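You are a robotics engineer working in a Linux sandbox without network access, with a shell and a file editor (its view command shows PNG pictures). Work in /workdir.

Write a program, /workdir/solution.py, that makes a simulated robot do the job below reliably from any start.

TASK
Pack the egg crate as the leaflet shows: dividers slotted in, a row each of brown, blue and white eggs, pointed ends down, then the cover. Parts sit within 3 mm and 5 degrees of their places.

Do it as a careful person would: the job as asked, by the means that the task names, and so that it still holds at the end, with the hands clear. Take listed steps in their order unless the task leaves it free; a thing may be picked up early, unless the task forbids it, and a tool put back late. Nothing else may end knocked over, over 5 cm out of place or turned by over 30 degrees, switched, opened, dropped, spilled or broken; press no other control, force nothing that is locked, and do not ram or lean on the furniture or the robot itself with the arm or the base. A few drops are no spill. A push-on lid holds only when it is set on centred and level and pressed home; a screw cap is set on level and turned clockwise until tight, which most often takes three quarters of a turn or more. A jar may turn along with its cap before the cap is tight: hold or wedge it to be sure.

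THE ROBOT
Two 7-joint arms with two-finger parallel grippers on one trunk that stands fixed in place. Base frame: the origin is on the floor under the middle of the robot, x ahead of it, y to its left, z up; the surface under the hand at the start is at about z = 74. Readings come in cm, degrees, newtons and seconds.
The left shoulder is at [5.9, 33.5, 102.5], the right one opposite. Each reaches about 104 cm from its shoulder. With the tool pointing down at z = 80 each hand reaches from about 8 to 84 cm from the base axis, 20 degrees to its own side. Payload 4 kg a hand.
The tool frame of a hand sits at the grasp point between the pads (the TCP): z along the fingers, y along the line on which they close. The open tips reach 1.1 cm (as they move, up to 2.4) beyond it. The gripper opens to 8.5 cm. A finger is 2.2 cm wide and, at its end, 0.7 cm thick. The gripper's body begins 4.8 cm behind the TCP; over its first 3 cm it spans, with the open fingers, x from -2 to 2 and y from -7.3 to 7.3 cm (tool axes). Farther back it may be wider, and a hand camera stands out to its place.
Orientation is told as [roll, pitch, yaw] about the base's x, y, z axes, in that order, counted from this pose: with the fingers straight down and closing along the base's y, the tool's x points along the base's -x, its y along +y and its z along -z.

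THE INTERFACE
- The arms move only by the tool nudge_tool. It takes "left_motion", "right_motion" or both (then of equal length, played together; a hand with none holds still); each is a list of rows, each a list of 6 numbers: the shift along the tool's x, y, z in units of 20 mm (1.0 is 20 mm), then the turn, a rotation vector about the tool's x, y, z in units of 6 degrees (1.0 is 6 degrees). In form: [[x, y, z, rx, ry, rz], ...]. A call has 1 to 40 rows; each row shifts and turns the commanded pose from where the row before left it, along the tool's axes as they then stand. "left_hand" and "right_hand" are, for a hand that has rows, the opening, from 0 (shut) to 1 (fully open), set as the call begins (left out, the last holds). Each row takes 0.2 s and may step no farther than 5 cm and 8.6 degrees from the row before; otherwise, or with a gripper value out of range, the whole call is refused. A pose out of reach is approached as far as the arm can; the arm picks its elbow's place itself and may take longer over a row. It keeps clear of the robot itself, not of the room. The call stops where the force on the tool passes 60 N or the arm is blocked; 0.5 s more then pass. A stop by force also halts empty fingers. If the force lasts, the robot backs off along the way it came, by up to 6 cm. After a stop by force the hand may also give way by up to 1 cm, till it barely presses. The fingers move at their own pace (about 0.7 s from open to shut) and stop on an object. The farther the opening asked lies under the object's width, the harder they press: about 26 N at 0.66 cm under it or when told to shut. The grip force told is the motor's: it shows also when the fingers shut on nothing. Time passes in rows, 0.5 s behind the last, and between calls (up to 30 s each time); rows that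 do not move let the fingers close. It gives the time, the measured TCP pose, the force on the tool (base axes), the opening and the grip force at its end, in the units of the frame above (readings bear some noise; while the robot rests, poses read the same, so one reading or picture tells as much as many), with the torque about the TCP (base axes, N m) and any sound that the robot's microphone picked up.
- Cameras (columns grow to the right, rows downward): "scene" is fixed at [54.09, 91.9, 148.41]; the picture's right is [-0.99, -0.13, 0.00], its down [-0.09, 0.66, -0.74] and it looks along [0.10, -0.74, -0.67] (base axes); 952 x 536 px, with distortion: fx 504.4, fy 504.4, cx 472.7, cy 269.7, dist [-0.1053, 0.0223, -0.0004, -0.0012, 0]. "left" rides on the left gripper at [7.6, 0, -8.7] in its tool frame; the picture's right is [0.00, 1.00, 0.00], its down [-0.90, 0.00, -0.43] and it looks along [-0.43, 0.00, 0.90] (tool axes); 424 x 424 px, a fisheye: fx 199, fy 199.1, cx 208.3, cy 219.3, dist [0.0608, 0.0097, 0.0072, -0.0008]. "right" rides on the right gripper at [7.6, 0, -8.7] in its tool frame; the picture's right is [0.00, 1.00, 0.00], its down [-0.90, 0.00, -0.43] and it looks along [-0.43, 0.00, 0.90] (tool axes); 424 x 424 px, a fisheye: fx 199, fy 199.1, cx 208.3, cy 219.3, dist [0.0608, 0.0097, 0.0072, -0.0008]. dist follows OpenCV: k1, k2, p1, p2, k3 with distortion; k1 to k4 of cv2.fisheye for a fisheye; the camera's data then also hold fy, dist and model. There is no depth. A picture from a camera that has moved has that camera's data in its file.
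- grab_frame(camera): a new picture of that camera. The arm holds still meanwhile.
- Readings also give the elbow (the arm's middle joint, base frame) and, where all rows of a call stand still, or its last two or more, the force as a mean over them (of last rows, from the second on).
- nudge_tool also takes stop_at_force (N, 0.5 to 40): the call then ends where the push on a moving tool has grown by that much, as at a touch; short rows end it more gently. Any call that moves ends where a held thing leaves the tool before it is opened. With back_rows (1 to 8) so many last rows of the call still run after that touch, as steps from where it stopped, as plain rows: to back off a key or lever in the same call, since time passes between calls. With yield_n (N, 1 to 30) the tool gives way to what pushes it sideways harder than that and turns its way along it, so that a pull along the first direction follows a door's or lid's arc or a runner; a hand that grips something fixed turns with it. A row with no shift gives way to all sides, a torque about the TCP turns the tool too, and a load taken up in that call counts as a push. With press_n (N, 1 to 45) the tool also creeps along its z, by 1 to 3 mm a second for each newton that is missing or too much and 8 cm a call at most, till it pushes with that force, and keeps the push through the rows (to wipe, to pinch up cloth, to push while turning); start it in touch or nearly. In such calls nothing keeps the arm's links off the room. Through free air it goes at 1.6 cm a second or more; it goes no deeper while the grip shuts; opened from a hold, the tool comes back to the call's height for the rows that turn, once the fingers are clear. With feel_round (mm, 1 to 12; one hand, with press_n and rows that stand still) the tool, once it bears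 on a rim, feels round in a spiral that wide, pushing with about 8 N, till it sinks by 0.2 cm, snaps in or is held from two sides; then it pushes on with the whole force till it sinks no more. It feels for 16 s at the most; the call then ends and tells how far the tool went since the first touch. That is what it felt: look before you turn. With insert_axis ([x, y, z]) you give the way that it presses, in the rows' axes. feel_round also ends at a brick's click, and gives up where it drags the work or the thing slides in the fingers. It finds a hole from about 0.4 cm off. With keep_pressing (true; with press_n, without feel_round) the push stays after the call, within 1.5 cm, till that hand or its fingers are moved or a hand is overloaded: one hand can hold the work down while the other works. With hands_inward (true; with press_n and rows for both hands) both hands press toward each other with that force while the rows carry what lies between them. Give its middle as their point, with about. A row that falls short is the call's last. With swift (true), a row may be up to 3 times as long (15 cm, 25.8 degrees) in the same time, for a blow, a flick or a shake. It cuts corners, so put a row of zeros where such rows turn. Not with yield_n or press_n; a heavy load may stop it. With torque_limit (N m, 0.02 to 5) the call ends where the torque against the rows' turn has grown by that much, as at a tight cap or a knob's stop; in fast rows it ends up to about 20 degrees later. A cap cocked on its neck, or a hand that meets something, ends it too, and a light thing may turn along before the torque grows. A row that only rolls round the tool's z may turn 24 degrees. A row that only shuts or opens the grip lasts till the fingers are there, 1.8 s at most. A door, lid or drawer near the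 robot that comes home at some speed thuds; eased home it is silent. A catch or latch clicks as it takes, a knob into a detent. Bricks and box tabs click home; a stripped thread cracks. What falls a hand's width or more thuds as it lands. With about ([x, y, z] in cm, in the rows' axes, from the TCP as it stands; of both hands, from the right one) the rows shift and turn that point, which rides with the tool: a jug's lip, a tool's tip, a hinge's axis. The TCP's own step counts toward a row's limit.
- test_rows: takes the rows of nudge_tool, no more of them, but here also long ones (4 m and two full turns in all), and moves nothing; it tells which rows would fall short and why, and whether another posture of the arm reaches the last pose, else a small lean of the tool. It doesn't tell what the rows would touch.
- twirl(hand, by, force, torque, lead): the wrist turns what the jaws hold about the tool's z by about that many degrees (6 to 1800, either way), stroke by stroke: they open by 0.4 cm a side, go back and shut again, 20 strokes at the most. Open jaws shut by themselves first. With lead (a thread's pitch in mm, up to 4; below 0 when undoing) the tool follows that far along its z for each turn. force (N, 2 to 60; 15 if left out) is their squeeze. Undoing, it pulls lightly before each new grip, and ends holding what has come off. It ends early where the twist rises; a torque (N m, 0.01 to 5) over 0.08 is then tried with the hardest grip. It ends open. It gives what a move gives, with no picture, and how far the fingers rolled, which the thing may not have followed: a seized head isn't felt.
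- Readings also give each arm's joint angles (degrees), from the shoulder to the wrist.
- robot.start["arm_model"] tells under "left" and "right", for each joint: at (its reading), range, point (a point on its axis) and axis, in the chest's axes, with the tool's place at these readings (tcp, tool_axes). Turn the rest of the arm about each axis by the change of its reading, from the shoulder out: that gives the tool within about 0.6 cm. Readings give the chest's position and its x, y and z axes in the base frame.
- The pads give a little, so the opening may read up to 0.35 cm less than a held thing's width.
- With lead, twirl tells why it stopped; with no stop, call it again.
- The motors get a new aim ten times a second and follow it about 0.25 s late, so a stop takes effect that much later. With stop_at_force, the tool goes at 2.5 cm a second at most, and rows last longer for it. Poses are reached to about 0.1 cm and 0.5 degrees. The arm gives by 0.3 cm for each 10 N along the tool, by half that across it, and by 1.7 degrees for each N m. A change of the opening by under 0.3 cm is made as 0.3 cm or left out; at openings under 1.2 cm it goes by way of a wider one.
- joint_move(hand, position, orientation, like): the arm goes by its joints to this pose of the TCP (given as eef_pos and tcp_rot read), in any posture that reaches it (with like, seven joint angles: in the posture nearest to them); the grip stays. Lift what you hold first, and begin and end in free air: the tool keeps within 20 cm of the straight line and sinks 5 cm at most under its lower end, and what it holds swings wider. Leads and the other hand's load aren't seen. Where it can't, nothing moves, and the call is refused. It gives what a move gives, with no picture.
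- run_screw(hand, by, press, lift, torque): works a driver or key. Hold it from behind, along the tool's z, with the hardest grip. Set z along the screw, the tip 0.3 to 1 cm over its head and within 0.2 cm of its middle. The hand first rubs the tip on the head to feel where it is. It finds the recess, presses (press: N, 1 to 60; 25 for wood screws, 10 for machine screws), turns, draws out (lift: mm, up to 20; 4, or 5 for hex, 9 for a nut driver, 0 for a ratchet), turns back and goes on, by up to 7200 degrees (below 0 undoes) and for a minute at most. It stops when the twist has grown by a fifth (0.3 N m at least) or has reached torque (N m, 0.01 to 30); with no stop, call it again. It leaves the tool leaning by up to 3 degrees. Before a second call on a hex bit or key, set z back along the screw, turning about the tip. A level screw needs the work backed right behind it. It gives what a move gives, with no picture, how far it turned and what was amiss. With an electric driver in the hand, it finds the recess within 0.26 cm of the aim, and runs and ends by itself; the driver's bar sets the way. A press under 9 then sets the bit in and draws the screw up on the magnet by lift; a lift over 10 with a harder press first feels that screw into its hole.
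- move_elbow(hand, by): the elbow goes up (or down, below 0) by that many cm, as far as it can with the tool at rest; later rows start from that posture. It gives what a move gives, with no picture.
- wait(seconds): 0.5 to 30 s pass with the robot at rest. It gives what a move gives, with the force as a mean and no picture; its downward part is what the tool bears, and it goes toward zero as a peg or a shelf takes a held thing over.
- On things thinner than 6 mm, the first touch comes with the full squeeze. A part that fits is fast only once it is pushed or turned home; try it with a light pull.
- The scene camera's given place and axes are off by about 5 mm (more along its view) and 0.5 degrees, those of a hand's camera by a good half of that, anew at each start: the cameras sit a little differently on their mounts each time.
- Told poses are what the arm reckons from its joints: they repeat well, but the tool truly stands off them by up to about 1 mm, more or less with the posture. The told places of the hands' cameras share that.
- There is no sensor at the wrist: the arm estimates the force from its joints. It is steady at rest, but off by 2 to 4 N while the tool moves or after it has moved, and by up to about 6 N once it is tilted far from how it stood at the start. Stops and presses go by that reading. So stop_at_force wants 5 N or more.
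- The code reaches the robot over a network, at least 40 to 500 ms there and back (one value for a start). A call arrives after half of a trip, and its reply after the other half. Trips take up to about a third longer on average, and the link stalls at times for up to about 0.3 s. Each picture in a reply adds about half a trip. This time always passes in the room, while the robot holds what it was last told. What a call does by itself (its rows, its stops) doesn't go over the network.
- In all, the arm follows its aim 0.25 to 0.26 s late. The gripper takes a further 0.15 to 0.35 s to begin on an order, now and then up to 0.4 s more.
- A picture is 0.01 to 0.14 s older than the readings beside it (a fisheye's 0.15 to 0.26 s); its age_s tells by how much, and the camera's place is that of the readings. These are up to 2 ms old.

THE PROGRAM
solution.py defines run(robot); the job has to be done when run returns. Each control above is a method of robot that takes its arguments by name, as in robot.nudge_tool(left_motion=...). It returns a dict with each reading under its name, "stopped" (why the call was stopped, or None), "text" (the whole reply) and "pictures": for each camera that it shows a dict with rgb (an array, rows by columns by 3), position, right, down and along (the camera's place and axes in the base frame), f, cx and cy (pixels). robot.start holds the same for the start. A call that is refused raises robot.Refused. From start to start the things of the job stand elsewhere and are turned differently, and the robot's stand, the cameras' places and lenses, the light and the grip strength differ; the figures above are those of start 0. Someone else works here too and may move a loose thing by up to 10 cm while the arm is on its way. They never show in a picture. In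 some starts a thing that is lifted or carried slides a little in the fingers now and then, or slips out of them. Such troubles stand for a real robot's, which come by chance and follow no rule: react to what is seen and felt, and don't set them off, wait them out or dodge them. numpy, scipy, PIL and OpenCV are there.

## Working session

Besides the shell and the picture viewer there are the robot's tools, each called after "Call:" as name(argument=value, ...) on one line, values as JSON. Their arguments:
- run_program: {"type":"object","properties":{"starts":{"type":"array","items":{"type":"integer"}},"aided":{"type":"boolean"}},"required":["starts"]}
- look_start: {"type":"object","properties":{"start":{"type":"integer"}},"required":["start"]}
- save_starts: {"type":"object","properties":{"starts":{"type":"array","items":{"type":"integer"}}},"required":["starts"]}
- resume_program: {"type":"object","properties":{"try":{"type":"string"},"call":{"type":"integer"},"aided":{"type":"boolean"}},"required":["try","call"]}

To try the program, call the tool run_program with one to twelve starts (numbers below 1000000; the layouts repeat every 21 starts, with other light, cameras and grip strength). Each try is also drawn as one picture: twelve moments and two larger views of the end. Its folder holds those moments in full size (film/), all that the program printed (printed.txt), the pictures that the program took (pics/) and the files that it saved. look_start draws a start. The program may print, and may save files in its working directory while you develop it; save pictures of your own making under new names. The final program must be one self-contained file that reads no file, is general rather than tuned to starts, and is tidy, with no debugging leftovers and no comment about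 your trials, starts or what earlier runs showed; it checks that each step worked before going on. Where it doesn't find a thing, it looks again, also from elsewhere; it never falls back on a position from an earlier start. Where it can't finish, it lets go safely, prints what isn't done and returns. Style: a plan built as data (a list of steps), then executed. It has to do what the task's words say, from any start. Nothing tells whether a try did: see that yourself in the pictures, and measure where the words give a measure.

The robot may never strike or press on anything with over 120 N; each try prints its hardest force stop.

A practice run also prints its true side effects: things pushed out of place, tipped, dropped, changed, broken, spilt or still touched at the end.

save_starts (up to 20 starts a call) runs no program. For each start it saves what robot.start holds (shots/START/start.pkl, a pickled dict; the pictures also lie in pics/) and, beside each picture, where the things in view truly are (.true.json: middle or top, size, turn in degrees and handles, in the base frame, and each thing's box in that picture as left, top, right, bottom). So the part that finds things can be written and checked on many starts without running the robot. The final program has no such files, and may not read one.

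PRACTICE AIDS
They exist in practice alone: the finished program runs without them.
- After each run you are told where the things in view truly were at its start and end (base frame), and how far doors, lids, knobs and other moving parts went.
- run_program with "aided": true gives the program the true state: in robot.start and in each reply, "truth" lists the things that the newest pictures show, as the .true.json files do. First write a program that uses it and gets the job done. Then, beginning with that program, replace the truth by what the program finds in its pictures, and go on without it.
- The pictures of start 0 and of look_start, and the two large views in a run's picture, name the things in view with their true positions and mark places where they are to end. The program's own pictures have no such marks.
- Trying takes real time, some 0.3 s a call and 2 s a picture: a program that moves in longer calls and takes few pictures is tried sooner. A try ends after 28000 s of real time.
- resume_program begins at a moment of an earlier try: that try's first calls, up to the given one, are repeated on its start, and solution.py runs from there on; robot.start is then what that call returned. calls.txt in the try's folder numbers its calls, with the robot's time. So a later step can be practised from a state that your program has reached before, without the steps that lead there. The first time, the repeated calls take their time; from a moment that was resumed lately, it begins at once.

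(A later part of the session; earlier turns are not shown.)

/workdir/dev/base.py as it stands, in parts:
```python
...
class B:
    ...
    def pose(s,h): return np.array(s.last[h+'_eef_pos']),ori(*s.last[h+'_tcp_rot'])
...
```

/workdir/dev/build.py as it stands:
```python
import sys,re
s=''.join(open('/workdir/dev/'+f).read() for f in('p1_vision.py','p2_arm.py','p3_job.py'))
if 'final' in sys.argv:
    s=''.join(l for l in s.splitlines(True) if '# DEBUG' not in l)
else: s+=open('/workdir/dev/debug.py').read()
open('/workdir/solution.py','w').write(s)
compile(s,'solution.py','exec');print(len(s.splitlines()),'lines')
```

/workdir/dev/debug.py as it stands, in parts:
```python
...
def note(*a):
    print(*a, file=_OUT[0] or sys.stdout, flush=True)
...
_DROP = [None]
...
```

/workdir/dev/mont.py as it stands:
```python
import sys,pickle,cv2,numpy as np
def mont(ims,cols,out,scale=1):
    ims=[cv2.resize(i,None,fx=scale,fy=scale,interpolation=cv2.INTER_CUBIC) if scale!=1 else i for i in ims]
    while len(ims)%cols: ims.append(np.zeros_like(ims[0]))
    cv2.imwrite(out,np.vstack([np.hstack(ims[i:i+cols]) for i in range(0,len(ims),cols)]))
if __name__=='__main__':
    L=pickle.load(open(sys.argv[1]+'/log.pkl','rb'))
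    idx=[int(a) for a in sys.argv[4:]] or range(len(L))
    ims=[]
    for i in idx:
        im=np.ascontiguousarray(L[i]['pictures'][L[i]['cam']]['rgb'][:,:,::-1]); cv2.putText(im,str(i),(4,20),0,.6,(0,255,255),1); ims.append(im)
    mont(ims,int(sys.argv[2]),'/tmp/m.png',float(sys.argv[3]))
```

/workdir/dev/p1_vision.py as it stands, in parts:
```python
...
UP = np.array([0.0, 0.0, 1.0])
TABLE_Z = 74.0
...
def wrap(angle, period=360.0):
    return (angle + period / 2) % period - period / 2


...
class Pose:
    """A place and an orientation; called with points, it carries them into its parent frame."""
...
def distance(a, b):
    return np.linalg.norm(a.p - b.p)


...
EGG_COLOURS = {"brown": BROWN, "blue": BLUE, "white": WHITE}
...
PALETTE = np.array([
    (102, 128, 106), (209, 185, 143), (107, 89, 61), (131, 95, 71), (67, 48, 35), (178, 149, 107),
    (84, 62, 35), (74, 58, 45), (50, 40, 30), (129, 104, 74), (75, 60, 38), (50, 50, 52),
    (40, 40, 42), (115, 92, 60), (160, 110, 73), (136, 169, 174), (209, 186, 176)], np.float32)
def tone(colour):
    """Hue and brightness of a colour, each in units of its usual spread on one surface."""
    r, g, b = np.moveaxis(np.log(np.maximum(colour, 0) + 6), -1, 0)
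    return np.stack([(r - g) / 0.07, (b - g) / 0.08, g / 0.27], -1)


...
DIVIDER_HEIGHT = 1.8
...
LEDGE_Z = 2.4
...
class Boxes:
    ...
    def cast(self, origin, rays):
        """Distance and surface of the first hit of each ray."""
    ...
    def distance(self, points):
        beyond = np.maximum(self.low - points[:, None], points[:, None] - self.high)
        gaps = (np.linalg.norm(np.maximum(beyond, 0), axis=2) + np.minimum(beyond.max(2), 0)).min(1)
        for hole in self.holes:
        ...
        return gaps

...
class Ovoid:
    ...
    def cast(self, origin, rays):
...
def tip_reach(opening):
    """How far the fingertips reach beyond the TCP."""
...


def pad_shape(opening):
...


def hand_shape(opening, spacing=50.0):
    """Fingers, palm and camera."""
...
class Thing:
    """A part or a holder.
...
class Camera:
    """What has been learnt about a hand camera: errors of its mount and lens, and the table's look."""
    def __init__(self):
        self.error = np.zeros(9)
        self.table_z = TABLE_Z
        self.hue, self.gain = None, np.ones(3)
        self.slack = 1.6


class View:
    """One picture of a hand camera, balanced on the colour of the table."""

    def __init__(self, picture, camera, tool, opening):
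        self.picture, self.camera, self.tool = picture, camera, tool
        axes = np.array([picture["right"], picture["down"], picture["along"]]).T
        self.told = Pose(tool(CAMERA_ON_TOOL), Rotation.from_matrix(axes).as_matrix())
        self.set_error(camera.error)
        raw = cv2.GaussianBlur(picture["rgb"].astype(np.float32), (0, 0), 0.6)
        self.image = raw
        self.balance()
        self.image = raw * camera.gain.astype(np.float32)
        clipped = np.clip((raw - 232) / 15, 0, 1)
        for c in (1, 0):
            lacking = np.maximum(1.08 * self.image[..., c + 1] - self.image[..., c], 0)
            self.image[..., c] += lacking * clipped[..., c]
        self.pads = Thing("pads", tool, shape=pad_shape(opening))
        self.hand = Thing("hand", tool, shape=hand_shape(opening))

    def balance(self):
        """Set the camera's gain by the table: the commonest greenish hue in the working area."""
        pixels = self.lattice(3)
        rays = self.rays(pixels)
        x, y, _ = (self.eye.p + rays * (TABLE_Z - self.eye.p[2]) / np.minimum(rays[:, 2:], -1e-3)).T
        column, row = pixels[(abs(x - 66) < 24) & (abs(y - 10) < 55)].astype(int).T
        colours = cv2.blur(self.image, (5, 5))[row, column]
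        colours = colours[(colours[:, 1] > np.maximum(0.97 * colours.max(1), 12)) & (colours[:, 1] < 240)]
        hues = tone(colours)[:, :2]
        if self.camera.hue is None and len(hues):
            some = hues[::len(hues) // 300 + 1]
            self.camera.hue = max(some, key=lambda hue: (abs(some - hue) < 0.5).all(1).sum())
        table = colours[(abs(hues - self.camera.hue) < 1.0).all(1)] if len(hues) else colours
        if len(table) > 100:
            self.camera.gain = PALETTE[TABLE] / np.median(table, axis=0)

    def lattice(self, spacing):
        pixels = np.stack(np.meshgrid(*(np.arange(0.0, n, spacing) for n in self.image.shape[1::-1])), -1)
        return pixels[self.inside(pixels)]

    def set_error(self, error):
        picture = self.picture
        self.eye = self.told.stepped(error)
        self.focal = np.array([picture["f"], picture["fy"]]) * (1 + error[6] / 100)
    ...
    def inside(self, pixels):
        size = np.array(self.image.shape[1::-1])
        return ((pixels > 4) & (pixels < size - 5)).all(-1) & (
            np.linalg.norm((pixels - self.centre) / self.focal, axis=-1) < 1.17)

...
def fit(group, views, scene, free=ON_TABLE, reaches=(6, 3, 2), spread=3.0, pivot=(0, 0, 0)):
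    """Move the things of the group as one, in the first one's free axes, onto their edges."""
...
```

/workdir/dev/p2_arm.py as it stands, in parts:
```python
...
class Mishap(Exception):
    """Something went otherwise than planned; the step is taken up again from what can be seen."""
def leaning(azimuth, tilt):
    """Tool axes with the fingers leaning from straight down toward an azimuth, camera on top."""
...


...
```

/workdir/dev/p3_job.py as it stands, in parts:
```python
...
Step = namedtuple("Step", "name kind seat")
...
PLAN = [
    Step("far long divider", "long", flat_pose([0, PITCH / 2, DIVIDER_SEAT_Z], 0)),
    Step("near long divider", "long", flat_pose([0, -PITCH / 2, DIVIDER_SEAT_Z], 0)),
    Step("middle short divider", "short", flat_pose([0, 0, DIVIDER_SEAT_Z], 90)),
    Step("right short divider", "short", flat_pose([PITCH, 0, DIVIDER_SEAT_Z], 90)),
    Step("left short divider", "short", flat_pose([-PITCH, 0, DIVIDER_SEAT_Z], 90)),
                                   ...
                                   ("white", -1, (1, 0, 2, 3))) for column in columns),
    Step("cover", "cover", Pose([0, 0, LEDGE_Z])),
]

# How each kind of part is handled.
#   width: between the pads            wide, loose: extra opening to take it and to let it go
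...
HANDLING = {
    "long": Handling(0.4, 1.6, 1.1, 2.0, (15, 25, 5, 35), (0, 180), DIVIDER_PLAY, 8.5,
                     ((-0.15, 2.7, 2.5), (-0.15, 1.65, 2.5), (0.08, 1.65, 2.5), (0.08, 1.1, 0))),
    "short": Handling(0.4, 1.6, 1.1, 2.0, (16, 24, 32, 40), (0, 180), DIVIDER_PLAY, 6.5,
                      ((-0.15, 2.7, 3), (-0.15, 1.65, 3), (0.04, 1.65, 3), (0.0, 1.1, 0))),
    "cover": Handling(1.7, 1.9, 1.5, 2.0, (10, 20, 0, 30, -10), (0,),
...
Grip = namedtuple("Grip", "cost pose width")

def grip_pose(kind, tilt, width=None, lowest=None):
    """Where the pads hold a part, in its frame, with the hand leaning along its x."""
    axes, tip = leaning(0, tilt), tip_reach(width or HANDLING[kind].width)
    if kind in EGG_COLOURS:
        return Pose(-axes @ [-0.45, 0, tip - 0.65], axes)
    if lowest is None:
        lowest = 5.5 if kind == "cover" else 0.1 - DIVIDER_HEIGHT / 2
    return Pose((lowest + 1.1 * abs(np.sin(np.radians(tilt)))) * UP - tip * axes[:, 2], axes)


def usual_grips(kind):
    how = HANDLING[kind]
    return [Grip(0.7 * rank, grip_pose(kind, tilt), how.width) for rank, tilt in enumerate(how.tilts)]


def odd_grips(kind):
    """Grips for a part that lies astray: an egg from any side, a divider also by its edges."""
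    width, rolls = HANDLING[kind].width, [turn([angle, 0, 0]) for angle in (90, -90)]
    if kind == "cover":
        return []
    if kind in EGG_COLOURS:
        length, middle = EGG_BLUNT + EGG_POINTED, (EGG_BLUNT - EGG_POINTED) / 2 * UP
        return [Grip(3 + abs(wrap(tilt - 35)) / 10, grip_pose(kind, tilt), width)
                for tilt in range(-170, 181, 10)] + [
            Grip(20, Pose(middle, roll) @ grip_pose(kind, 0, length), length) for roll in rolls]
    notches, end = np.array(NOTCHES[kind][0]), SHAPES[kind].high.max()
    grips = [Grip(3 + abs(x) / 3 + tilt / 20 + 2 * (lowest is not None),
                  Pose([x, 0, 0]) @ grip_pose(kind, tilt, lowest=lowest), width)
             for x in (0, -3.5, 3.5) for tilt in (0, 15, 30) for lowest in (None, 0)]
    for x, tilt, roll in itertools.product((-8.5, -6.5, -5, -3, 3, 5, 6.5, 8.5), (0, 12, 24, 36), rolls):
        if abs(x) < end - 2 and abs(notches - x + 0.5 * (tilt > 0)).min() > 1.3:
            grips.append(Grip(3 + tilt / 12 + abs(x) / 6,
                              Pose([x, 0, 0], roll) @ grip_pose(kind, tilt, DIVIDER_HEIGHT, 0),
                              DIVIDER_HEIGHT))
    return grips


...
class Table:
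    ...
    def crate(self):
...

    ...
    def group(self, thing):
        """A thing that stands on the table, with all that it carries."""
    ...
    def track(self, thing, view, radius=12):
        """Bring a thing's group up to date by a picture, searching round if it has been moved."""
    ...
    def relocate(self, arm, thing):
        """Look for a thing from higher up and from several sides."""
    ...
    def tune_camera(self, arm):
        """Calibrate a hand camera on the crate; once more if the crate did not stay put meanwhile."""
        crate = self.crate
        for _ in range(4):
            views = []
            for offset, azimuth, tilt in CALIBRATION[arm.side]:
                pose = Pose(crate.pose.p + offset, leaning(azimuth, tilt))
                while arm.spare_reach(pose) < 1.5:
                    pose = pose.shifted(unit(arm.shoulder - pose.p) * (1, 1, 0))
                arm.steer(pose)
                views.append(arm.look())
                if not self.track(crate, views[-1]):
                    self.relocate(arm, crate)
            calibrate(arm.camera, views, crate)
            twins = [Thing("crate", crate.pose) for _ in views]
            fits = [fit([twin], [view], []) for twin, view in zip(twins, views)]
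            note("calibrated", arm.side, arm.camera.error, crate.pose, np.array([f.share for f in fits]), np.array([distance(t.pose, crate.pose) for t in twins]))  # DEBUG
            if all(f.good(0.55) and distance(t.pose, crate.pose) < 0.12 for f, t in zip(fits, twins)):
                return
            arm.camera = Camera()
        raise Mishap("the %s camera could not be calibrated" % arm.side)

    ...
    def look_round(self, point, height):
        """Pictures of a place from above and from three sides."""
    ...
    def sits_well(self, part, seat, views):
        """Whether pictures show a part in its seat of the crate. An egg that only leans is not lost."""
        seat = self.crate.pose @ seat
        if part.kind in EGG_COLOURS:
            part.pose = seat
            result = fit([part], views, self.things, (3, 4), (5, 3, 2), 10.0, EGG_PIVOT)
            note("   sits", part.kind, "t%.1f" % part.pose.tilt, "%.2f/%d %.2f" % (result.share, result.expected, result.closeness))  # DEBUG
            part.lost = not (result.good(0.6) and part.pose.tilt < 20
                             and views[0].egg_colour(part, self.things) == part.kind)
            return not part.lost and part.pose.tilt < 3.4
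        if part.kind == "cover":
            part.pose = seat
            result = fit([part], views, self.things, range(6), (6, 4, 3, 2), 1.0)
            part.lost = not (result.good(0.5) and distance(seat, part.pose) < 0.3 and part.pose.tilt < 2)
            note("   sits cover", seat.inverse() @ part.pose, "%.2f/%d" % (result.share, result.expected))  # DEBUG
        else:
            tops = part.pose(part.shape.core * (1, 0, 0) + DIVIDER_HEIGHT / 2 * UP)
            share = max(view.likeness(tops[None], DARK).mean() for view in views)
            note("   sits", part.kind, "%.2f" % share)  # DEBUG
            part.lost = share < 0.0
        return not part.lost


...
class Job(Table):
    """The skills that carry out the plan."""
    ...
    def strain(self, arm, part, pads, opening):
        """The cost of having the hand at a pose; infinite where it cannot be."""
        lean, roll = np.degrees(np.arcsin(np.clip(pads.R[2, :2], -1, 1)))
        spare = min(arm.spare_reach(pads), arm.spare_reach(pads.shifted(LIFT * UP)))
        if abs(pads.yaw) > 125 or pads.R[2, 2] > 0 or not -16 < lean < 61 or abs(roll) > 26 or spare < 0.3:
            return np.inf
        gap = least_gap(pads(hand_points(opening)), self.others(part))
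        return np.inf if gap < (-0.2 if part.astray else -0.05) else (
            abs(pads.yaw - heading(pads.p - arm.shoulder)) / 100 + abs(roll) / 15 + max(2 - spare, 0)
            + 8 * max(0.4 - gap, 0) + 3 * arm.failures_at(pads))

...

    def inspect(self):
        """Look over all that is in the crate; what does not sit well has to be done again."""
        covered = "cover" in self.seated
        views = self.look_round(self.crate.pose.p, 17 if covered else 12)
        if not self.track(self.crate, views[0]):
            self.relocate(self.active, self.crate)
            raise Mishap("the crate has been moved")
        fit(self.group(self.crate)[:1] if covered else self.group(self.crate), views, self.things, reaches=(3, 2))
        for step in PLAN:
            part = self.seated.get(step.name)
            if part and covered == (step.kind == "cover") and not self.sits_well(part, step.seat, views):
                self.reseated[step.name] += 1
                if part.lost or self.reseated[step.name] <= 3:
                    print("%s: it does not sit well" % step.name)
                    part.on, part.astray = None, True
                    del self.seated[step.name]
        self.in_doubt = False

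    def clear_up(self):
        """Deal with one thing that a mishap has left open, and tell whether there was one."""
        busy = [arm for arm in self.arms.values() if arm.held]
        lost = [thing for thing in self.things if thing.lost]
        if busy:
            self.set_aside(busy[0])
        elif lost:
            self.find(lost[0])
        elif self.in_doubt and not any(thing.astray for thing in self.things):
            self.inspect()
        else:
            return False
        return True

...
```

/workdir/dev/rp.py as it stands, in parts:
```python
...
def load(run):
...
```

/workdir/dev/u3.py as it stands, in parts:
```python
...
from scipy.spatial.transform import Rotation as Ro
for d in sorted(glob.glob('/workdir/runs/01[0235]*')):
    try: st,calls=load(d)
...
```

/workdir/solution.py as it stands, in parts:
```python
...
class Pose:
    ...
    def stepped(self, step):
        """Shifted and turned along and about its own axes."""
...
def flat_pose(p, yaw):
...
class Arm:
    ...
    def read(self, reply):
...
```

```bash
cd /workdir; python3 - <<'EOF'
s=open('dev/p1_vision.py').read()
a=s.index('        self.image = raw\n');b=s.index('    def lattice(')
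s=s[:a]+'''        self.pads = Thing("pads", tool, shape=pad_shape(opening))
        self.hand = Thing("hand", tool, shape=hand_shape(opening))
        self.balance(raw)
        self.image = raw * camera.gain.astype(np.float32)
        clipped = np.clip((raw - 232) / 15, 0, 1)
        for c in (1, 0):
            lacking = np.maximum(1.08 * self.image[..., c + 1] - self.image[..., c], 0)
            self.image[..., c] += lacking * clipped[..., c]

    def balance(self, raw):
        """Set the camera's gain by the table, whose hue is the commonest in the first overview."""
        pixels, camera = self.lattice(4), self.camera
        rays = self.rays(pixels)
        x, y, _ = (self.eye.p + rays * (TABLE_Z - self.eye.p[2]) / np.minimum(rays[:, 2:], -1e-3)).T
        ahead = (abs(x - 66) < 24) & (abs(y - 10) < 55) & (cast([self.hand], self.eye.p, rays)[0] == np.inf)
        column, row = pixels[ahead].astype(int).T
        colours = cv2.blur(raw, (5, 5))[row, column]
        hues = tone(colours)[:, :2]
        if camera.hue is None:
            some = hues[::len(hues) // 400 + 1]
            camera.hue = max(some, key=lambda hue: (abs(some - hue) < 0.5).all(1).sum())
        table = colours[(abs(hues - camera.hue) < 1.0).all(1)]
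        if len(table) > 100:
            camera.gain = PALETTE[TABLE] / np.median(table, axis=0)

'''+s[b:]
s=s.replace('''        self.picture, self.camera, self.tool = picture, camera, tool
''','''        self.picture, self.camera, self.tool = picture, camera, tool
        self.size = np.array(picture["rgb"].shape[1::-1])
''').replace('for n in self.image.shape[1::-1])), -1)','for n in self.size)), -1)').replace('''        size = np.array(self.image.shape[1::-1])
        return ((pixels > 4) & (pixels < size - 5))''','''        return ((pixels > 4) & (pixels < self.size - 5))''')
s=s.replace('''        self.error = np.zeros(9)
        self.table_z = TABLE_Z
        self.hue, self.gain = None, np.ones(3)
        self.slack = 1.6
''','''        self.hue, self.gain = None, np.ones(3)
        self.forget_errors()

    def forget_errors(self):
        self.error, self.table_z, self.slack = np.zeros(9), TABLE_Z, 1.6
''')
open('dev/p1_vision.py','w').write(s)
s=open('dev/p3_job.py').read()
s=s.replace('arm.camera = Camera()','arm.camera.forget_errors()')
open('dev/p3_job.py','w').write(s)
EOF
python3 dev/build.py; sed -i 's/01\[0235\]/01[35]/' dev/u3.py; python3 dev/u3.py
cat > dev/u4.py <<'EOF'
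import sys;sys.path.insert(0,'/workdir/dev')
from rp import *
import solution as S
# table hue from the start pictures of all saved starts, by geometry
R=[]
for n in range(40):
    st=pickle.load(open('/workdir/shots/%d/start.pkl'%n,'rb'))
    from scipy.spatial.transform import Rotation as Ro
    for h in('left','right'):
        tool=S.Pose(st[h+'_eef_pos'],Ro.from_euler('xyz',st[h+'_tcp_rot'],degrees=True).as_matrix()@S.TOOL_AT_REST)
        cam=S.Camera()
        try: S.View(st['pictures'][h],cam,tool,8.5)
        except Exception as e: continue
        g=S.PALETTE[0]/cam.gain;R.append('%d%s:%.2f/%.2f/%d'%(n,h[0],g[0]/g[1],g[2]/g[1],g[1]))
print(*R)
EOF
python3 dev/u4.py
```

```text
1776 lines
013_start11  left r/g 0.84-0.89 b/g 0.72-0.79 g 112-165 right r/g 0.84-0.87 b/g 0.74-0.77 g 124-158
013_start16  left r/g 0.82-0.86 b/g 0.78-0.82 g 113-173 right r/g 0.80-0.83 b/g 0.80-0.82 g 110-140
013_start2   left r/g 0.80-0.86 b/g 0.78-0.83 g 131-182 right r/g 0.82-0.85 b/g 0.77-0.82 g 133-165
013_start4   left r/g 0.85-0.91 b/g 0.74-0.79 g  99-184 right r/g 0.90-0.98 b/g 0.72-0.77 g 105-141
013_start5   left r/g 0.82-0.86 b/g 0.81-0.84 g 101-163 right r/g 0.80-0.83 b/g 0.82-0.84 g 128-157
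013_start6   left r/g 0.88-0.90 b/g 0.73-0.76 g 109-160 right r/g 0.85-0.87 b/g 0.72-0.75 g 115-151
013_start7   left r/g 0.83-0.84 b/g 0.76-0.77 g 116-142 right r/g 0.88-0.89 b/g 0.73-0.74 g 111-131
013_start8   left r/g 0.82-0.84 b/g 0.77-0.82 g 133-191 right r/g 0.84-0.86 b/g 0.75-0.79 g 126-172
015_start11  left r/g 0.83-0.89 b/g 0.73-0.79 g 109-174 right r/g 0.80-0.87 b/g 0.72-0.79 g 120-159
015_start12  left r/g 0.83-0.88 b/g 0.74-0.78 g 111-186 right r/g 0.85-0.88 b/g 0.75-0.78 g 135-173
015_start2   left r/g 0.80-0.86 b/g 0.78-0.83 g 127-183 right r/g 0.81-0.85 b/g 0.77-0.82 g 133-170
015_start4   left r/g 0.84-0.91 b/g 0.74-0.79 g  96-180 right r/g 0.91-0.98 b/g 0.72-0.77 g 105-137
015_start5   left r/g 0.82-0.86 b/g 0.81-0.85 g  88-164 right r/g 0.80-0.83 b/g 0.81-0.84 g 128-163
015_start7   left r/g 0.82-0.84 b/g 0.76-0.78 g  99-158 right r/g 0.87-0.90 b/g 0.72-0.74 g 107-155
0l:0.82/0.79/159 0r:0.82/0.78/145 1l:0.85/0.77/140 1r:0.85/0.78/153 2l:0.85/0.80/162 2r:0.85/0.80/162 3l:0.78/0.83/136 3r:0.80/0.83/104 4l:0.87/0.78/160 4r:0.94/0.77/132 5l:0.84/0.83/145 5r:0.81/0.84/168 6l:0.89/0.75/130 6r:0.86/0.75/137 7l:0.82/0.77/139 7r:0.88/0.74/138 8l:0.83/0.80/161 8r:0.85/0.79/175 9l:0.84/0.79/147 9r:0.83/0.78/139 10l:0.85/0.79/173 10r:0.87/0.78/149 11l:0.86/0.77/167 11r:0.84/0.77/160 12l:0.86/0.77/155 12r:0.87/0.78/167 13l:0.83/0.81/157 13r:0.81/0.81/142 14l:0.85/0.78/144 14r:0.79/0.76/63 15l:0.82/0.77/143 15r:0.85/0.77/132 16l:0.84/0.80/159 16r:0.82/0.83/133 17l:0.80/0.81/158 17r:0.80/0.81/141 18l:0.87/0.73/149 18r:0.87/0.74/145 19l:0.83/0.78/136 19r:0.85/0.75/151 20l:0.87/0.75/122 20r:0.87/0.74/123 21l:0.80/0.81/160 21r:0.83/0.82/137 22l:0.87/0.74/156 22r:0.81/0.78/146 23l:0.83/0.79/128 23r:0.85/0.77/121 24l:0.81/0.77/128 24r:0.83/0.80/109 25l:0.84/0.77/152 25r:0.79/0.81/152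 26l:0.80/0.83/154 26r:0.86/0.80/134 27l:0.81/0.78/142 27r:0.80/0.79/148 28l:0.78/0.81/170 28r:0.80/0.81/162 29l:0.81/0.77/162 29r:0.82/0.77/111 30l:0.86/0.80/119 30r:0.82/0.82/131 31l:0.82/0.78/126 31r:0.81/0.80/140 32l:0.88/0.75/160 32r:0.87/0.76/137 33l:0.87/0.73/149 33r:0.82/0.74/143 34l:0.80/0.81/170 34r:0.82/0.80/150 35l:0.81/0.79/139 35r:0.81/0.81/127 36l:0.81/0.85/129 36r:0.76/0.83/137 37l:0.79/0.83/155 37r:0.80/0.83/139 38l:0.80/0.82/132 38r:0.79/0.82/141 39l:0.78/0.81/132 39r:0.81/0.79/124
```

```bash
cd /workdir; export OMP_NUM_THREADS=1; for s in 7 4; do python3 dev/u2.py 015_start$s > /tmp/u$s.txt 2>&1 & done; wait; cat /tmp/u{7,4}.txt; awk '/STEP brown egg 3/{f=1} /STEP brown egg 4/{f=0} f' runs/015_start2/notes.txt | grep -v "agree\|hold" | cut -c1-190; awk '/STEP brown egg 4/{f=1} /STEP blue egg 3/{f=0} f' runs/015_start11/notes.txt | grep -v "agree\|hold\|sits [ls]" | cut -c1-190
```

```text
015_start7 []
   brown 5 wrong [] [-0.3  0.2  0.1] [-0.1  0.3  0.7]
Traceback (most recent call last):
  File "/workdir/dev/u2.py", line 25, in <module>
    d=np.array([r[2] for r in rec if r[0]==k]);print('  ',k,len(d),'wrong',[r[1] for r in rec if r[0]==k and r[1]!=k],d.min(0).round(1),d.max(0).round(1))
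                                                                                                                      ~~~~~^^^
ValueError: zero-size array to reduction operation minimum which has no identity
015_start4 []
Traceback (most recent call last):
  File "/workdir/dev/u2.py", line 25, in <module>
    d=np.array([r[2] for r in rec if r[0]==k]);print('  ',k,len(d),'wrong',[r[1] for r in rec if r[0]==k and r[1]!=k],d.min(0).round(1),d.max(0).round(1))
                                                                                                                      ~~~~~^^^
ValueError: zero-size array to reduction operation minimum which has no identity
STEP brown egg 3
   option 3.73 right turn 135 grip 0.0 <-0.50 0.00 1.49 y0.0 t145.0> (5.5, np.True_) <70.24 -22.59 79.27 y42.7 t145.0>
  [picture 39 right call 160]
   tilt 1.2
   measure brown <70.66 -22.24 77.86 y42.8 t0.0> 1.00/64 True
   !! call 165 t=353.5 stopped: stopped in row 5 (right hand): the held thing left the tool; the commanded pose is now the measured one
PRINT brown egg 3: it is not in the hand
STEP brown egg 3
  [picture 40 right call 168]
  [picture 41 right call 170]
  [picture 42 right call 172]
  [picture 43 right call 174]
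   recognise brown evidence 0.67 <70.08 -21.46 78.18 y53.6 t72.1> score 0.76 <70.20 -21.73 77.72 y-140.6 t34.0> [0.76 0.56 0.2  0.15 0.76 0.76 0.76 0.24 0.56 0.33 0.33 0.25]
STEP brown egg 3
   option 20.34 left turn 90 grip 7.5 <0.71 0.00 1.41 y0.0 t170.0> (5.5, np.True_) <70.00 -21.64 79.27 y-52.2 t155.9>
  [picture 44 left call 177]
   measure brown <70.13 -21.66 77.72 y-53.1 t34.0> 1.00/64 True
   .. call 185 left hand out of reach, approached as far as the arm can: row 12 (row 12: joint 4 at its end (1 is at the shoulder); short by 1.3 cm and 7.0 degrees)
  [picture 45 left call 186]
   in hand [-0.1   0.01 -0.15] [0. 0. 0.] [0.97 0.96 0.95]
  [picture 46 left call 188]
   in hand [-0.04 -0.02 -0.11] [-0. -0.  0.] [0.76 0.45 0.44]
   entry [ 0.07  0.01 -0.  ] [-0.1  -0.1  -0.17]
   !! call 191 t=408.9 stopped: stopped in row 7 (left hand): the force on the tool changed by as much as was asked; the commanded pose now lies on the row's line, as far along as the tool g
   down [-0.04  0.02  0.59] [0.  0.  2.3]
  [picture 47 left call 194]
   in hand [-0.17 -0.   -0.3 ] [ 0.  0. -0.] [0.92 0.93 0.16]
   entry [ 0.05 -0.07 -0.02] [-0.07 -0.27  0.14]
   !! call 197 t=422.5 stopped: stopped in row 7 (left hand): the force on the tool changed by as much as was asked; the commanded pose now lies on the row's line, as far along as the tool g
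   down [0.03 0.04 0.61] [0.  0.5 2. ]
  [picture 48 left call 200]
   in hand [ 0.02 -0.   -0.3 ] [-0. -0. -0.] [0.95 0.93 0.24]
   entry [-0.02 -0.   -0.03] [0.12 0.19 0.09]
   !! call 205 t=438.5 stopped: stopped in row 7 (left hand): the force on the tool changed by as much as was asked; the commanded pose now lies on the row's line, as far along as the tool g
   down [0.05 0.05 0.61] [ 0.4 -0.1  1.7]
PRINT brown egg 3: it does not go into its seat
STEP brown egg 3
   rest 16.3 <-3.73 -6.40 3.49 y0.0 t30.0>
   .. call 208 left hand out of reach, approached as far as the arm can: row 9 (row 9: joint 4 at its end (1 is at the shoulder); short by 0.5 cm and 3.0 degrees)
  [picture 49 left call 209]
   in hand [ 0.09 -0.01 -0.18] [ 0.  0. -0.] [0.92 0.86 0.23]
  [picture 50 left call 211]
   in hand [-0.02 -0.   -0.18] [-0. -0.  0.] [0.92 0.91 0.89]
   !! call 216 t=462.6 stopped: stopped in row 11 (left hand): the force on the tool changed by as much as was asked; the commanded pose now lies on the row's line, as far along as the tool 
   back down [-0.07 -0.01  0.65] [-1.1  0.5  2.7]
STEP brown egg 3
  [picture 51 right call 221]
  [picture 52 right call 223]
  [picture 53 right call 225]
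  [picture 54 right call 227]
   recognise brown evidence 0.65 <63.79 -14.78 78.15 y-58.8 t118.0> score 0.75 <63.94 -14.97 77.69 y-90.2 t42.7> [0.74 0.46 0.18 0.07 0.75 0.75 0.75 0.25 0.46 0.37 0.34 0.32]
STEP brown egg 3
   option 5.17 right turn 195 grip 0.0 <-0.50 0.00 1.49 y0.0 t145.0> (5.5, np.True_) <63.29 -14.68 79.10 y118.3 t162.6>
  [picture 55 right call 229]
   measure brown <63.96 -14.92 77.69 y106.2 t42.7> 1.00/64 True
  [picture 56 right call 236]
   in hand [ 0.02 -0.02 -0.17] [ 0.  0. -0.] [0.86 0.83 0.84]
   entry [ 0.02  0.04 -0.07] [ 0.14 -0.14 -0.02]
   down [ 0.01  0.02 -0.01] [-1.   0.3  3.3]
  [picture 57 right call 243]
   sits brown t1.1 0.92/64 0.65
STEP brown egg 4
   option 3.21 right turn 120 grip 0.0 <-0.50 0.00 1.49 y0.0 t145.0> (5.5, np.True_) <63.75 -28.25 79.32 y24.6 t145.0>
  [picture 42 right call 179]
   tilt 0.3
   measure brown <64.21 -28.04 77.82 y24.6 t0.0> 1.00/64 True
  [picture 43 right call 187]
   in hand [ 0.04  0.03 -0.07] [0. 0. 0.] [0.82 0.8  0.79]
   entry [-0.07 -0.04  0.04] [-0.04  0.25  0.24]
   down [-0.01 -0.01  0.05] [-1.  -1.9  3.4]
  [picture 44 right call 193]
   sits brown t4.5 0.98/64 0.64
STEP brown egg 4
   option 7.94 right turn 135 grip 0.0 <-0.50 0.00 1.49 y0.0 t145.0> (5.5, np.True_) <78.91 4.43 79.23 y51.1 t141.2>
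  [picture 49 right call 205]
   measure brown <79.32 4.76 77.77 y49.1 t4.6> 0.97/64 True
  [picture 50 right call 212]
   in hand [ 0.01  0.   -0.24] [-0.  0. -0.] [0.88 0.83 0.91]
   entry [-0.04  0.06 -0.02] [ 0.05  0.06 -0.18]
   down [ 0.01  0.02 -0.03] [0.5 0.3 1.3]
  [picture 51 right call 218]
   sits brown t0.4 1.00/64 0.59
```

```bash
cd /workdir; cat > dev/tr.py <<'EOF'
"""tr.py RUN name first last : truth of moved things of that name at pictures between calls"""
import sys,pickle,glob,numpy as np
d=glob.glob('/workdir/runs/%s*'%sys.argv[1])[0];st,calls=pickle.load(open(d+'/calls.pkl','rb'));prev={}
last=st
for i,c in enumerate(calls,1):
    if c[0]!='grab_frame': last=c[2];continue
    if i>int(sys.argv[4]): break
    T=c[2].get('truth',[])
    cur={(t['name'],)+tuple(np.round(t['centre'],1))+(round(t.get('tilt',0)),) for t in T if sys.argv[2] in t['name']}
    new=[x for x in cur if x not in prev]
    if i>=int(sys.argv[3]) and new: h=c[1]['camera'];print(i,h,np.round(last[h+'_eef_pos'],2),[(x[0][:5],*map(float,x[1:])) for x in new])
    prev=set(prev)|cur
EOF
python3 dev/tr.py 015_start2 brown 160 245;python3 dev/tr.py 015_start11 brown 179 220; python3 dev/rp.py 015_start2 4 0.75 44 45 46 47 48 50 55 56
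```

```text
168 right [ 67.72 -22.68  89.1 ] [('brown', 70.3, -21.8, 77.4, 35.0)]
186 left [71.6  -6.48 86.12] [('brown', 71.9, -6.2, 84.2, 35.0)]
188 left [74.11 11.1  86.14] [('brown', 74.1, 10.4, 84.3, 2.0)]
194 left [73.83 11.02 86.17] [('brown', 74.2, 10.4, 84.3, 2.0)]
200 left [73.67 11.19 86.13] [('brown', 74.1, 10.6, 84.3, 2.0)]
209 left [70.33  1.92 87.36] [('brown', 70.0, 1.2, 85.5, 2.0)]
211 left [ 64.53 -15.03  86.09] [('brown', 64.7, -15.2, 84.2, 31.0)]
221 right [ 61.61 -15.91  89.03] [('brown', 64.1, -15.1, 77.4, 44.0)]
236 right [73.86  9.96 86.58] [('brown', 74.1, 10.4, 84.6, 3.0)]
243 right [73.9   9.9  86.43] [('brown', 74.2, 10.4, 77.4, 0.0)]
212 right [79.13  4.46 86.29] [('brown', 79.0, 10.4, 77.4, 0.0)]
```

View /tmp/m.png

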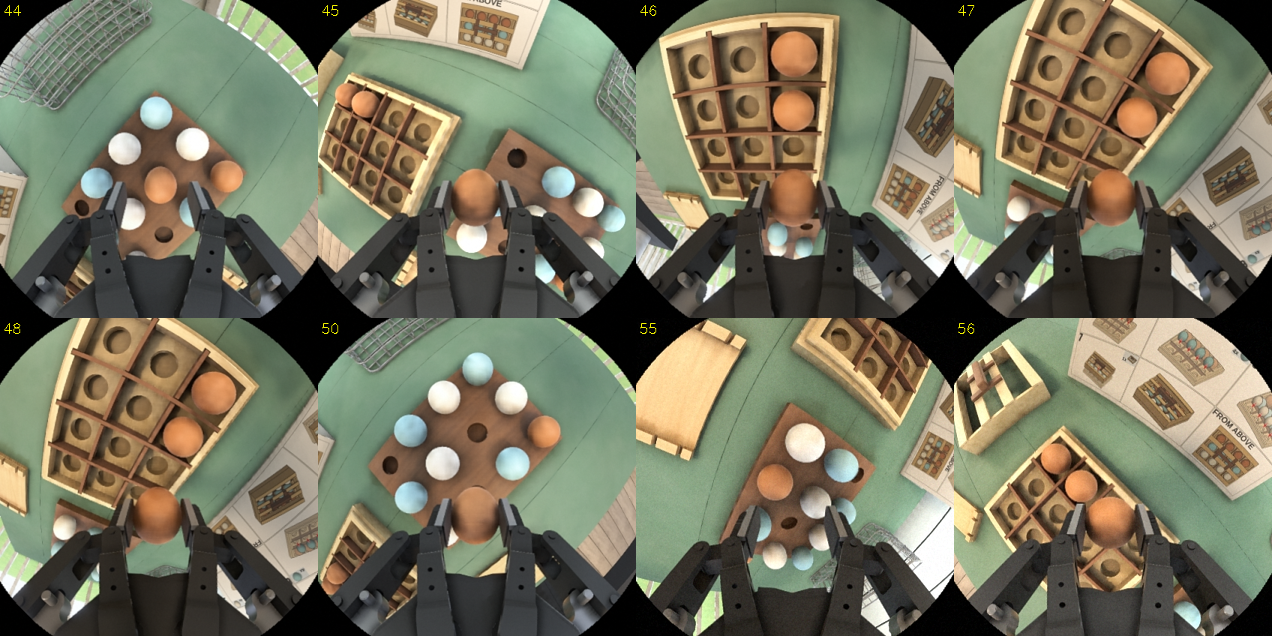

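```bash
cd /workdir; cat > dev/ed.py <<'EOF'
p1,p2,p3='/workdir/dev/p1_vision.py','/workdir/dev/p2_arm.py','/workdir/dev/p3_job.py'
def sub(f,a,b,n=1):
    s=open(f).read();assert s.count(a)==n,(a,s.count(a));open(f,'w').write(s.replace(a,b))
def span(f,a,b,new):
    s=open(f).read();assert s.count(a)==1,(a,s.count(a));i=s.index(a);j=s.index(b,i+1);open(f,'w').write(s[:i]+new+s[j:])
EOF
python3 - <<'EOF'
import sys;sys.path.insert(0,'dev');from ed import *
sub(p3,'return np.inf if gap < (-0.2 if part.astray else -0.05) else (','return np.inf if gap < -0.05 else (')
span(p3,'def grip_pose(','def usual_grips','''def grip_pose(kind, tilt, width=None, shallow=False):
    """Where the pads hold a part, in its frame, with the hand leaning along its x."""
    axes, tip = leaning(0, tilt), tip_reach(width or HANDLING[kind].width)
    if kind in EGG_COLOURS:
        return Pose(-axes @ [-0.45, 0, tip - (0.35 if shallow else 0.65)], axes)
    lowest = 5.5 if kind == "cover" else 0 if shallow else 0.1 - DIVIDER_HEIGHT / 2
    return Pose((lowest + 1.1 * abs(np.sin(np.radians(tilt)))) * UP - tip * axes[:, 2], axes)


''')
sub(p3,'''        return [Grip(3 + abs(wrap(tilt - 35)) / 10, grip_pose(kind, tilt), width)
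                for tilt in range(-170, 181, 10)] + [
            Grip(20, Pose(middle, roll) @ grip_pose(kind, 0, length), length) for roll in rolls]
''','''        grips = [Grip(3 + abs(wrap(tilt - 35)) / 10, grip_pose(kind, tilt), width)
                 for tilt in range(-170, 181, 10)]
        grips += [Grip(5, grip_pose(kind, tilt, shallow=True), width) for tilt in (10, 20, 30)]
        return grips + [Grip(20, Pose(middle, roll) @ grip_pose(kind, 0, length), length) for roll in rolls]
''')
sub(p3,'''    grips = [Grip(3 + abs(x) / 3 + tilt / 20 + 2 * (lowest is not None),
                  Pose([x, 0, 0]) @ grip_pose(kind, tilt, lowest=lowest), width)
             for x in (0, -3.5, 3.5) for tilt in (0, 15, 30) for lowest in (None, 0)]
''','''    grips = [Grip(3 + abs(x) / 3 + tilt / 20 + 2 * shallow,
                  Pose([x, 0, 0]) @ grip_pose(kind, tilt, shallow=shallow), width)
             for x in (0, -3.5, 3.5) for tilt in (0, 15, 30) for shallow in (False, True)]
''')
sub(p3,'grip_pose(kind, tilt, DIVIDER_HEIGHT, 0),','grip_pose(kind, tilt, DIVIDER_HEIGHT, True),')
sub(p3,'part.lost = share < 0.0','part.lost = share < 0.35')
span(p3,'    def inspect(','    def clear_up(','''    def inspect(self):
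        """Look over the top layer in the crate; what does not sit well has to be done again."""
        note("INSPECT")  # DEBUG
        steps = [step for step in PLAN if step.name in self.seated]
        steps = [step for step in steps if LAYERS[step.kind] == LAYERS[steps[-1].kind]]
        covered = "cover" in self.seated
        views = self.look_round(self.crate.pose.p, 17 if covered else 12)
        if not self.track(self.crate, views[0]):
            self.relocate(self.active, self.crate)
            raise Mishap("the crate has been moved")
        fit([self.crate] if covered else self.group(self.crate), views, self.things, reaches=(3, 2))
        for step in steps:
            part = self.seated[step.name]
            if not self.sits_well(part, step.seat, views):
                self.reseated[step.name] += 1
                if part.lost or self.reseated[step.name] <= 3:
                    print("%s: it does not sit well" % step.name)
                    part.on, part.astray = None, True
                    del self.seated[step.name]
        self.in_doubt = False

''')
sub(p3,'''    Step("cover", "cover", Pose([0, 0, LEDGE_Z])),
]
''','''    Step("cover", "cover", Pose([0, 0, LEDGE_Z])),
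]
LAYERS = {"long": 0, "short": 1, **dict.fromkeys(EGG_COLOURS, 2), "cover": 3}
''')
EOF
python3 dev/build.py; cat dev/mk.py; cat > dev/x_sab.py <<'EOF'
_line_up = Job.line_up
def sabotage(robot, wanted):
    """wanted: {kind: [numbers of careful carries of that kind at which to drop]}"""
    rng = np.random.default_rng(int(robot.start["pictures"]["scene"]["rgb"].astype(int).sum()) + SEED)
    count = Counter()
    def line_up(s, arm, holder, seat, careful):
        kind = arm.held.kind
        if careful and arm.pose.p[2] > 81 and distance(arm.pose, holder.pose @ seat) > 14:
            count[kind] += 1
            if count[kind] in wanted.get(kind, ()): _DROP[0] = rng.uniform(0.05, 0.95)
        return _line_up(s, arm, holder, seat, careful)
    Job.line_up = line_up
EOF
cat > dev/x_a.py <<'EOF'
SEED = 0
exec(open('/workdir/dev/x_sab.py').read()) if False else None
EOF
rm dev/x_a.py
```

```text
1780 lines
"""build a test program: mk.py file (file defines run)"""
import sys
s=''.join(open('/workdir/dev/'+f).read() for f in('p1_vision.py','p2_arm.py','p3_job.py'))+'\n'+open(sys.argv[1]).read()+open('/workdir/dev/debug.py').read()
open('/workdir/solution.py','w').write(s);compile(s,'solution.py','exec')
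```

```bash
cd /workdir; cat > dev/sab.py <<'EOF'
"""sab.py SEED NSTEPS 'wanted dict' -> solution.py with practice drops"""
import sys,subprocess
s=open('/workdir/dev/x_sab.py').read()+'''
SEED = %s
_plain = run
def run(robot):
    del PLAN[%s:]
    sabotage(robot, %s)
    _plain(robot)
'''%tuple(sys.argv[1:4])
open('/tmp/x_test.py','w').write(s);subprocess.run(['python3','/workdir/dev/mk.py','/tmp/x_test.py'])
EOF
python3 dev/sab.py 0 5 "{'long':[2],'short':[2]}"
cat > dev/h_fall.py <<'EOF'
# mock: a part released in the air falls flat on the table
def hook(m,what,h,t):
    if what=='release' and t.pose.p[2]>80 and not any(x and x[0] is t for x in m.held.values()):
        if t.kind in('long','short'):
            t.pose=flat_pose([57,22 if t.kind=='long' else 14,74.2],-80).stepped([0,0,0,90,0,0])
        elif t.kind!='cover': t.pose=flat_pose([55,18,76.15],m.rng.uniform(0,360)).stepped([0,0,0,85,0,0])
EOF
time python3 dev/mock.py 0 dev/h_fall.py 2>&1 | tail; grep -v "picture\|agree\|hold" /tmp/mock0.txt | cut -c1-200 | sed -n '12,70p'
```

```text
near long divider: it is not in the hand
right short divider: it is not in the hand
The crate is packed.
MOCK done 189 calls 67 pictures
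   sits long 0.91
STEP near long divider
   option 6.20 left turn 180 grip 0.0 <-0.60 -0.00 1.73 y0.0 t165.0> (2.0, np.True_) <48.77 36.60 77.52 y94.0 t165.0>
   overhang in rack 0.09
   on edge 6.8
   measure long <48.76 37.23 75.79 y94.1 t0.0> 0.76/119 True
   !! dropped on purpose at <57.18 21.94 84.88 y88.0 t165.0>
STEP near long divider
   recognise long evidence 0.79 <57.09 21.74 74.47 y99.8 t173.9> score 0.71 <56.99 22.02 74.28 y100.0 t90.4> [ 0.06  0.71  0.61  0.59 -0.06]
   notch lead -73.7
STEP near long divider
   option 18.81 right turn 0 grip 5.5 <2.05 -2.59 0.00 y-24.0 t90.0> (3.4000000000000004, False) <56.65 24.05 76.86 y99.8 t156.0>
   measure long <57.00 22.05 74.28 y100.0 t89.6> 0.99/115 True
STEP near long divider
   hand over 10.9 gap 1.2 <2.05 -2.04 0.00 y-24.0 t90.0> <-5.09 0.00 1.77 y0.0 t152.0> <59.29 5.80 95.00 y-31.0 t0.0> <54.93 8.42 96.77 y-31.0 t152.0>
   taker 0.38000000000000034 [0 0 0] [0 0 0]
   rest 2.9 <0.00 -1.70 1.70 y0.0 t0.0>
   back down [ 0.  -0.  -0.2] [0 0 0]
STEP near long divider
INSPECT
   sits long 1.00
STEP near long divider
   option 6.20 left turn 180 grip 0.0 <-0.60 -0.00 1.73 y0.0 t165.0> (2.0, np.True_) <48.77 36.58 77.52 y94.1 t165.0>
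   overhang in rack -0.02
   on edge 6.9
   measure long <48.76 37.23 75.79 y94.1 t0.0> 0.79/119 True
   overhang 0.03
   in hand [ 0.06  0.02 -0.01] [ 0.    0.21 -0.12] [1.]
   entry [-0.  0. -0.] [-0.  0. -0.]
   down [ 0.  -0.  -0.1] [0 0 0]
   sits long 0.91
STEP middle short divider
   option 5.30 left turn 0 grip 0.0 <-0.64 -0.00 1.74 y0.0 t164.0> (2.0, np.True_) <51.90 2.06 77.44 y-104.9 t164.0>
   overhang in rack 0.04
   on edge 6.9
   measure short <51.72 1.38 75.79 y-104.9 t0.0> 0.67/88 True
   overhang 0.02
   in hand [ 0.03  0.01 -0.  ] [-0.    0.01 -0.  ] [1.]
   entry [-0.  0. -0.] [-0.  0.  0.]
   down [ 0.   0.  -0.1] [0 0 0]
   sits short 1.00
STEP right short divider
   option 5.36 left turn 0 grip 0.0 <-0.64 -0.00 1.74 y0.0 t164.0> (2.0, np.True_) <55.18 1.14 77.52 y-105.0 t164.0>
   overhang in rack 0.01
   on edge 7.1
   measure short <54.99 0.53 75.79 y-104.7 t0.0> 0.68/88 True
   !! dropped on purpose at <58.27 4.15 84.83 y-68.0 t164.0>
STEP right short divider
   recognise short evidence 0.48 <57.05 13.69 74.43 y-77.2 t162.0> score 0.67 <56.99 14.00 74.30 y-80.0 t89.5> [0.18 0.67 0.45 0.59 0.07]
   notch lead 34.0
   recognise short evidence 0.67 <57.03 14.48 74.48 y-79.5 t23.7> score 0.68 <56.99 14.00 74.28 y-80.0 t89.6> [0.1  0.68 0.46 0.53 0.04]
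   notch lead 44.1
STEP right short divider
   option 16.71 left turn 0 grip 3.8 <-5.00 2.34 0.00 y0.0 t90.0> (3.4000000000000004, False) <56.14 18.92 76.65 y-80.0 t179.5>
   measure short <57.02 13.91 74.28 y-80.0 t89.6> 1.00/138 True
STEP right short divider
   hand over 6.9 gap 2.1 <-5.00 1.79 0.00 y0.0 t90.0> <3.40 0.00 1.73 y0.0 t165.0> <64.33 0.07 95.00 y55.0 t0.0> <66.28 2.85 96.73 y55.0 t165.0>
   taker 0.38000000000000034 [0 0 0] [0 0 0]
   rest 2.2 <-0.00 3.40 1.70 y0.0 t0.0>
real	1m15.082s
user	1m47.502s
sys	0m4.997s
```

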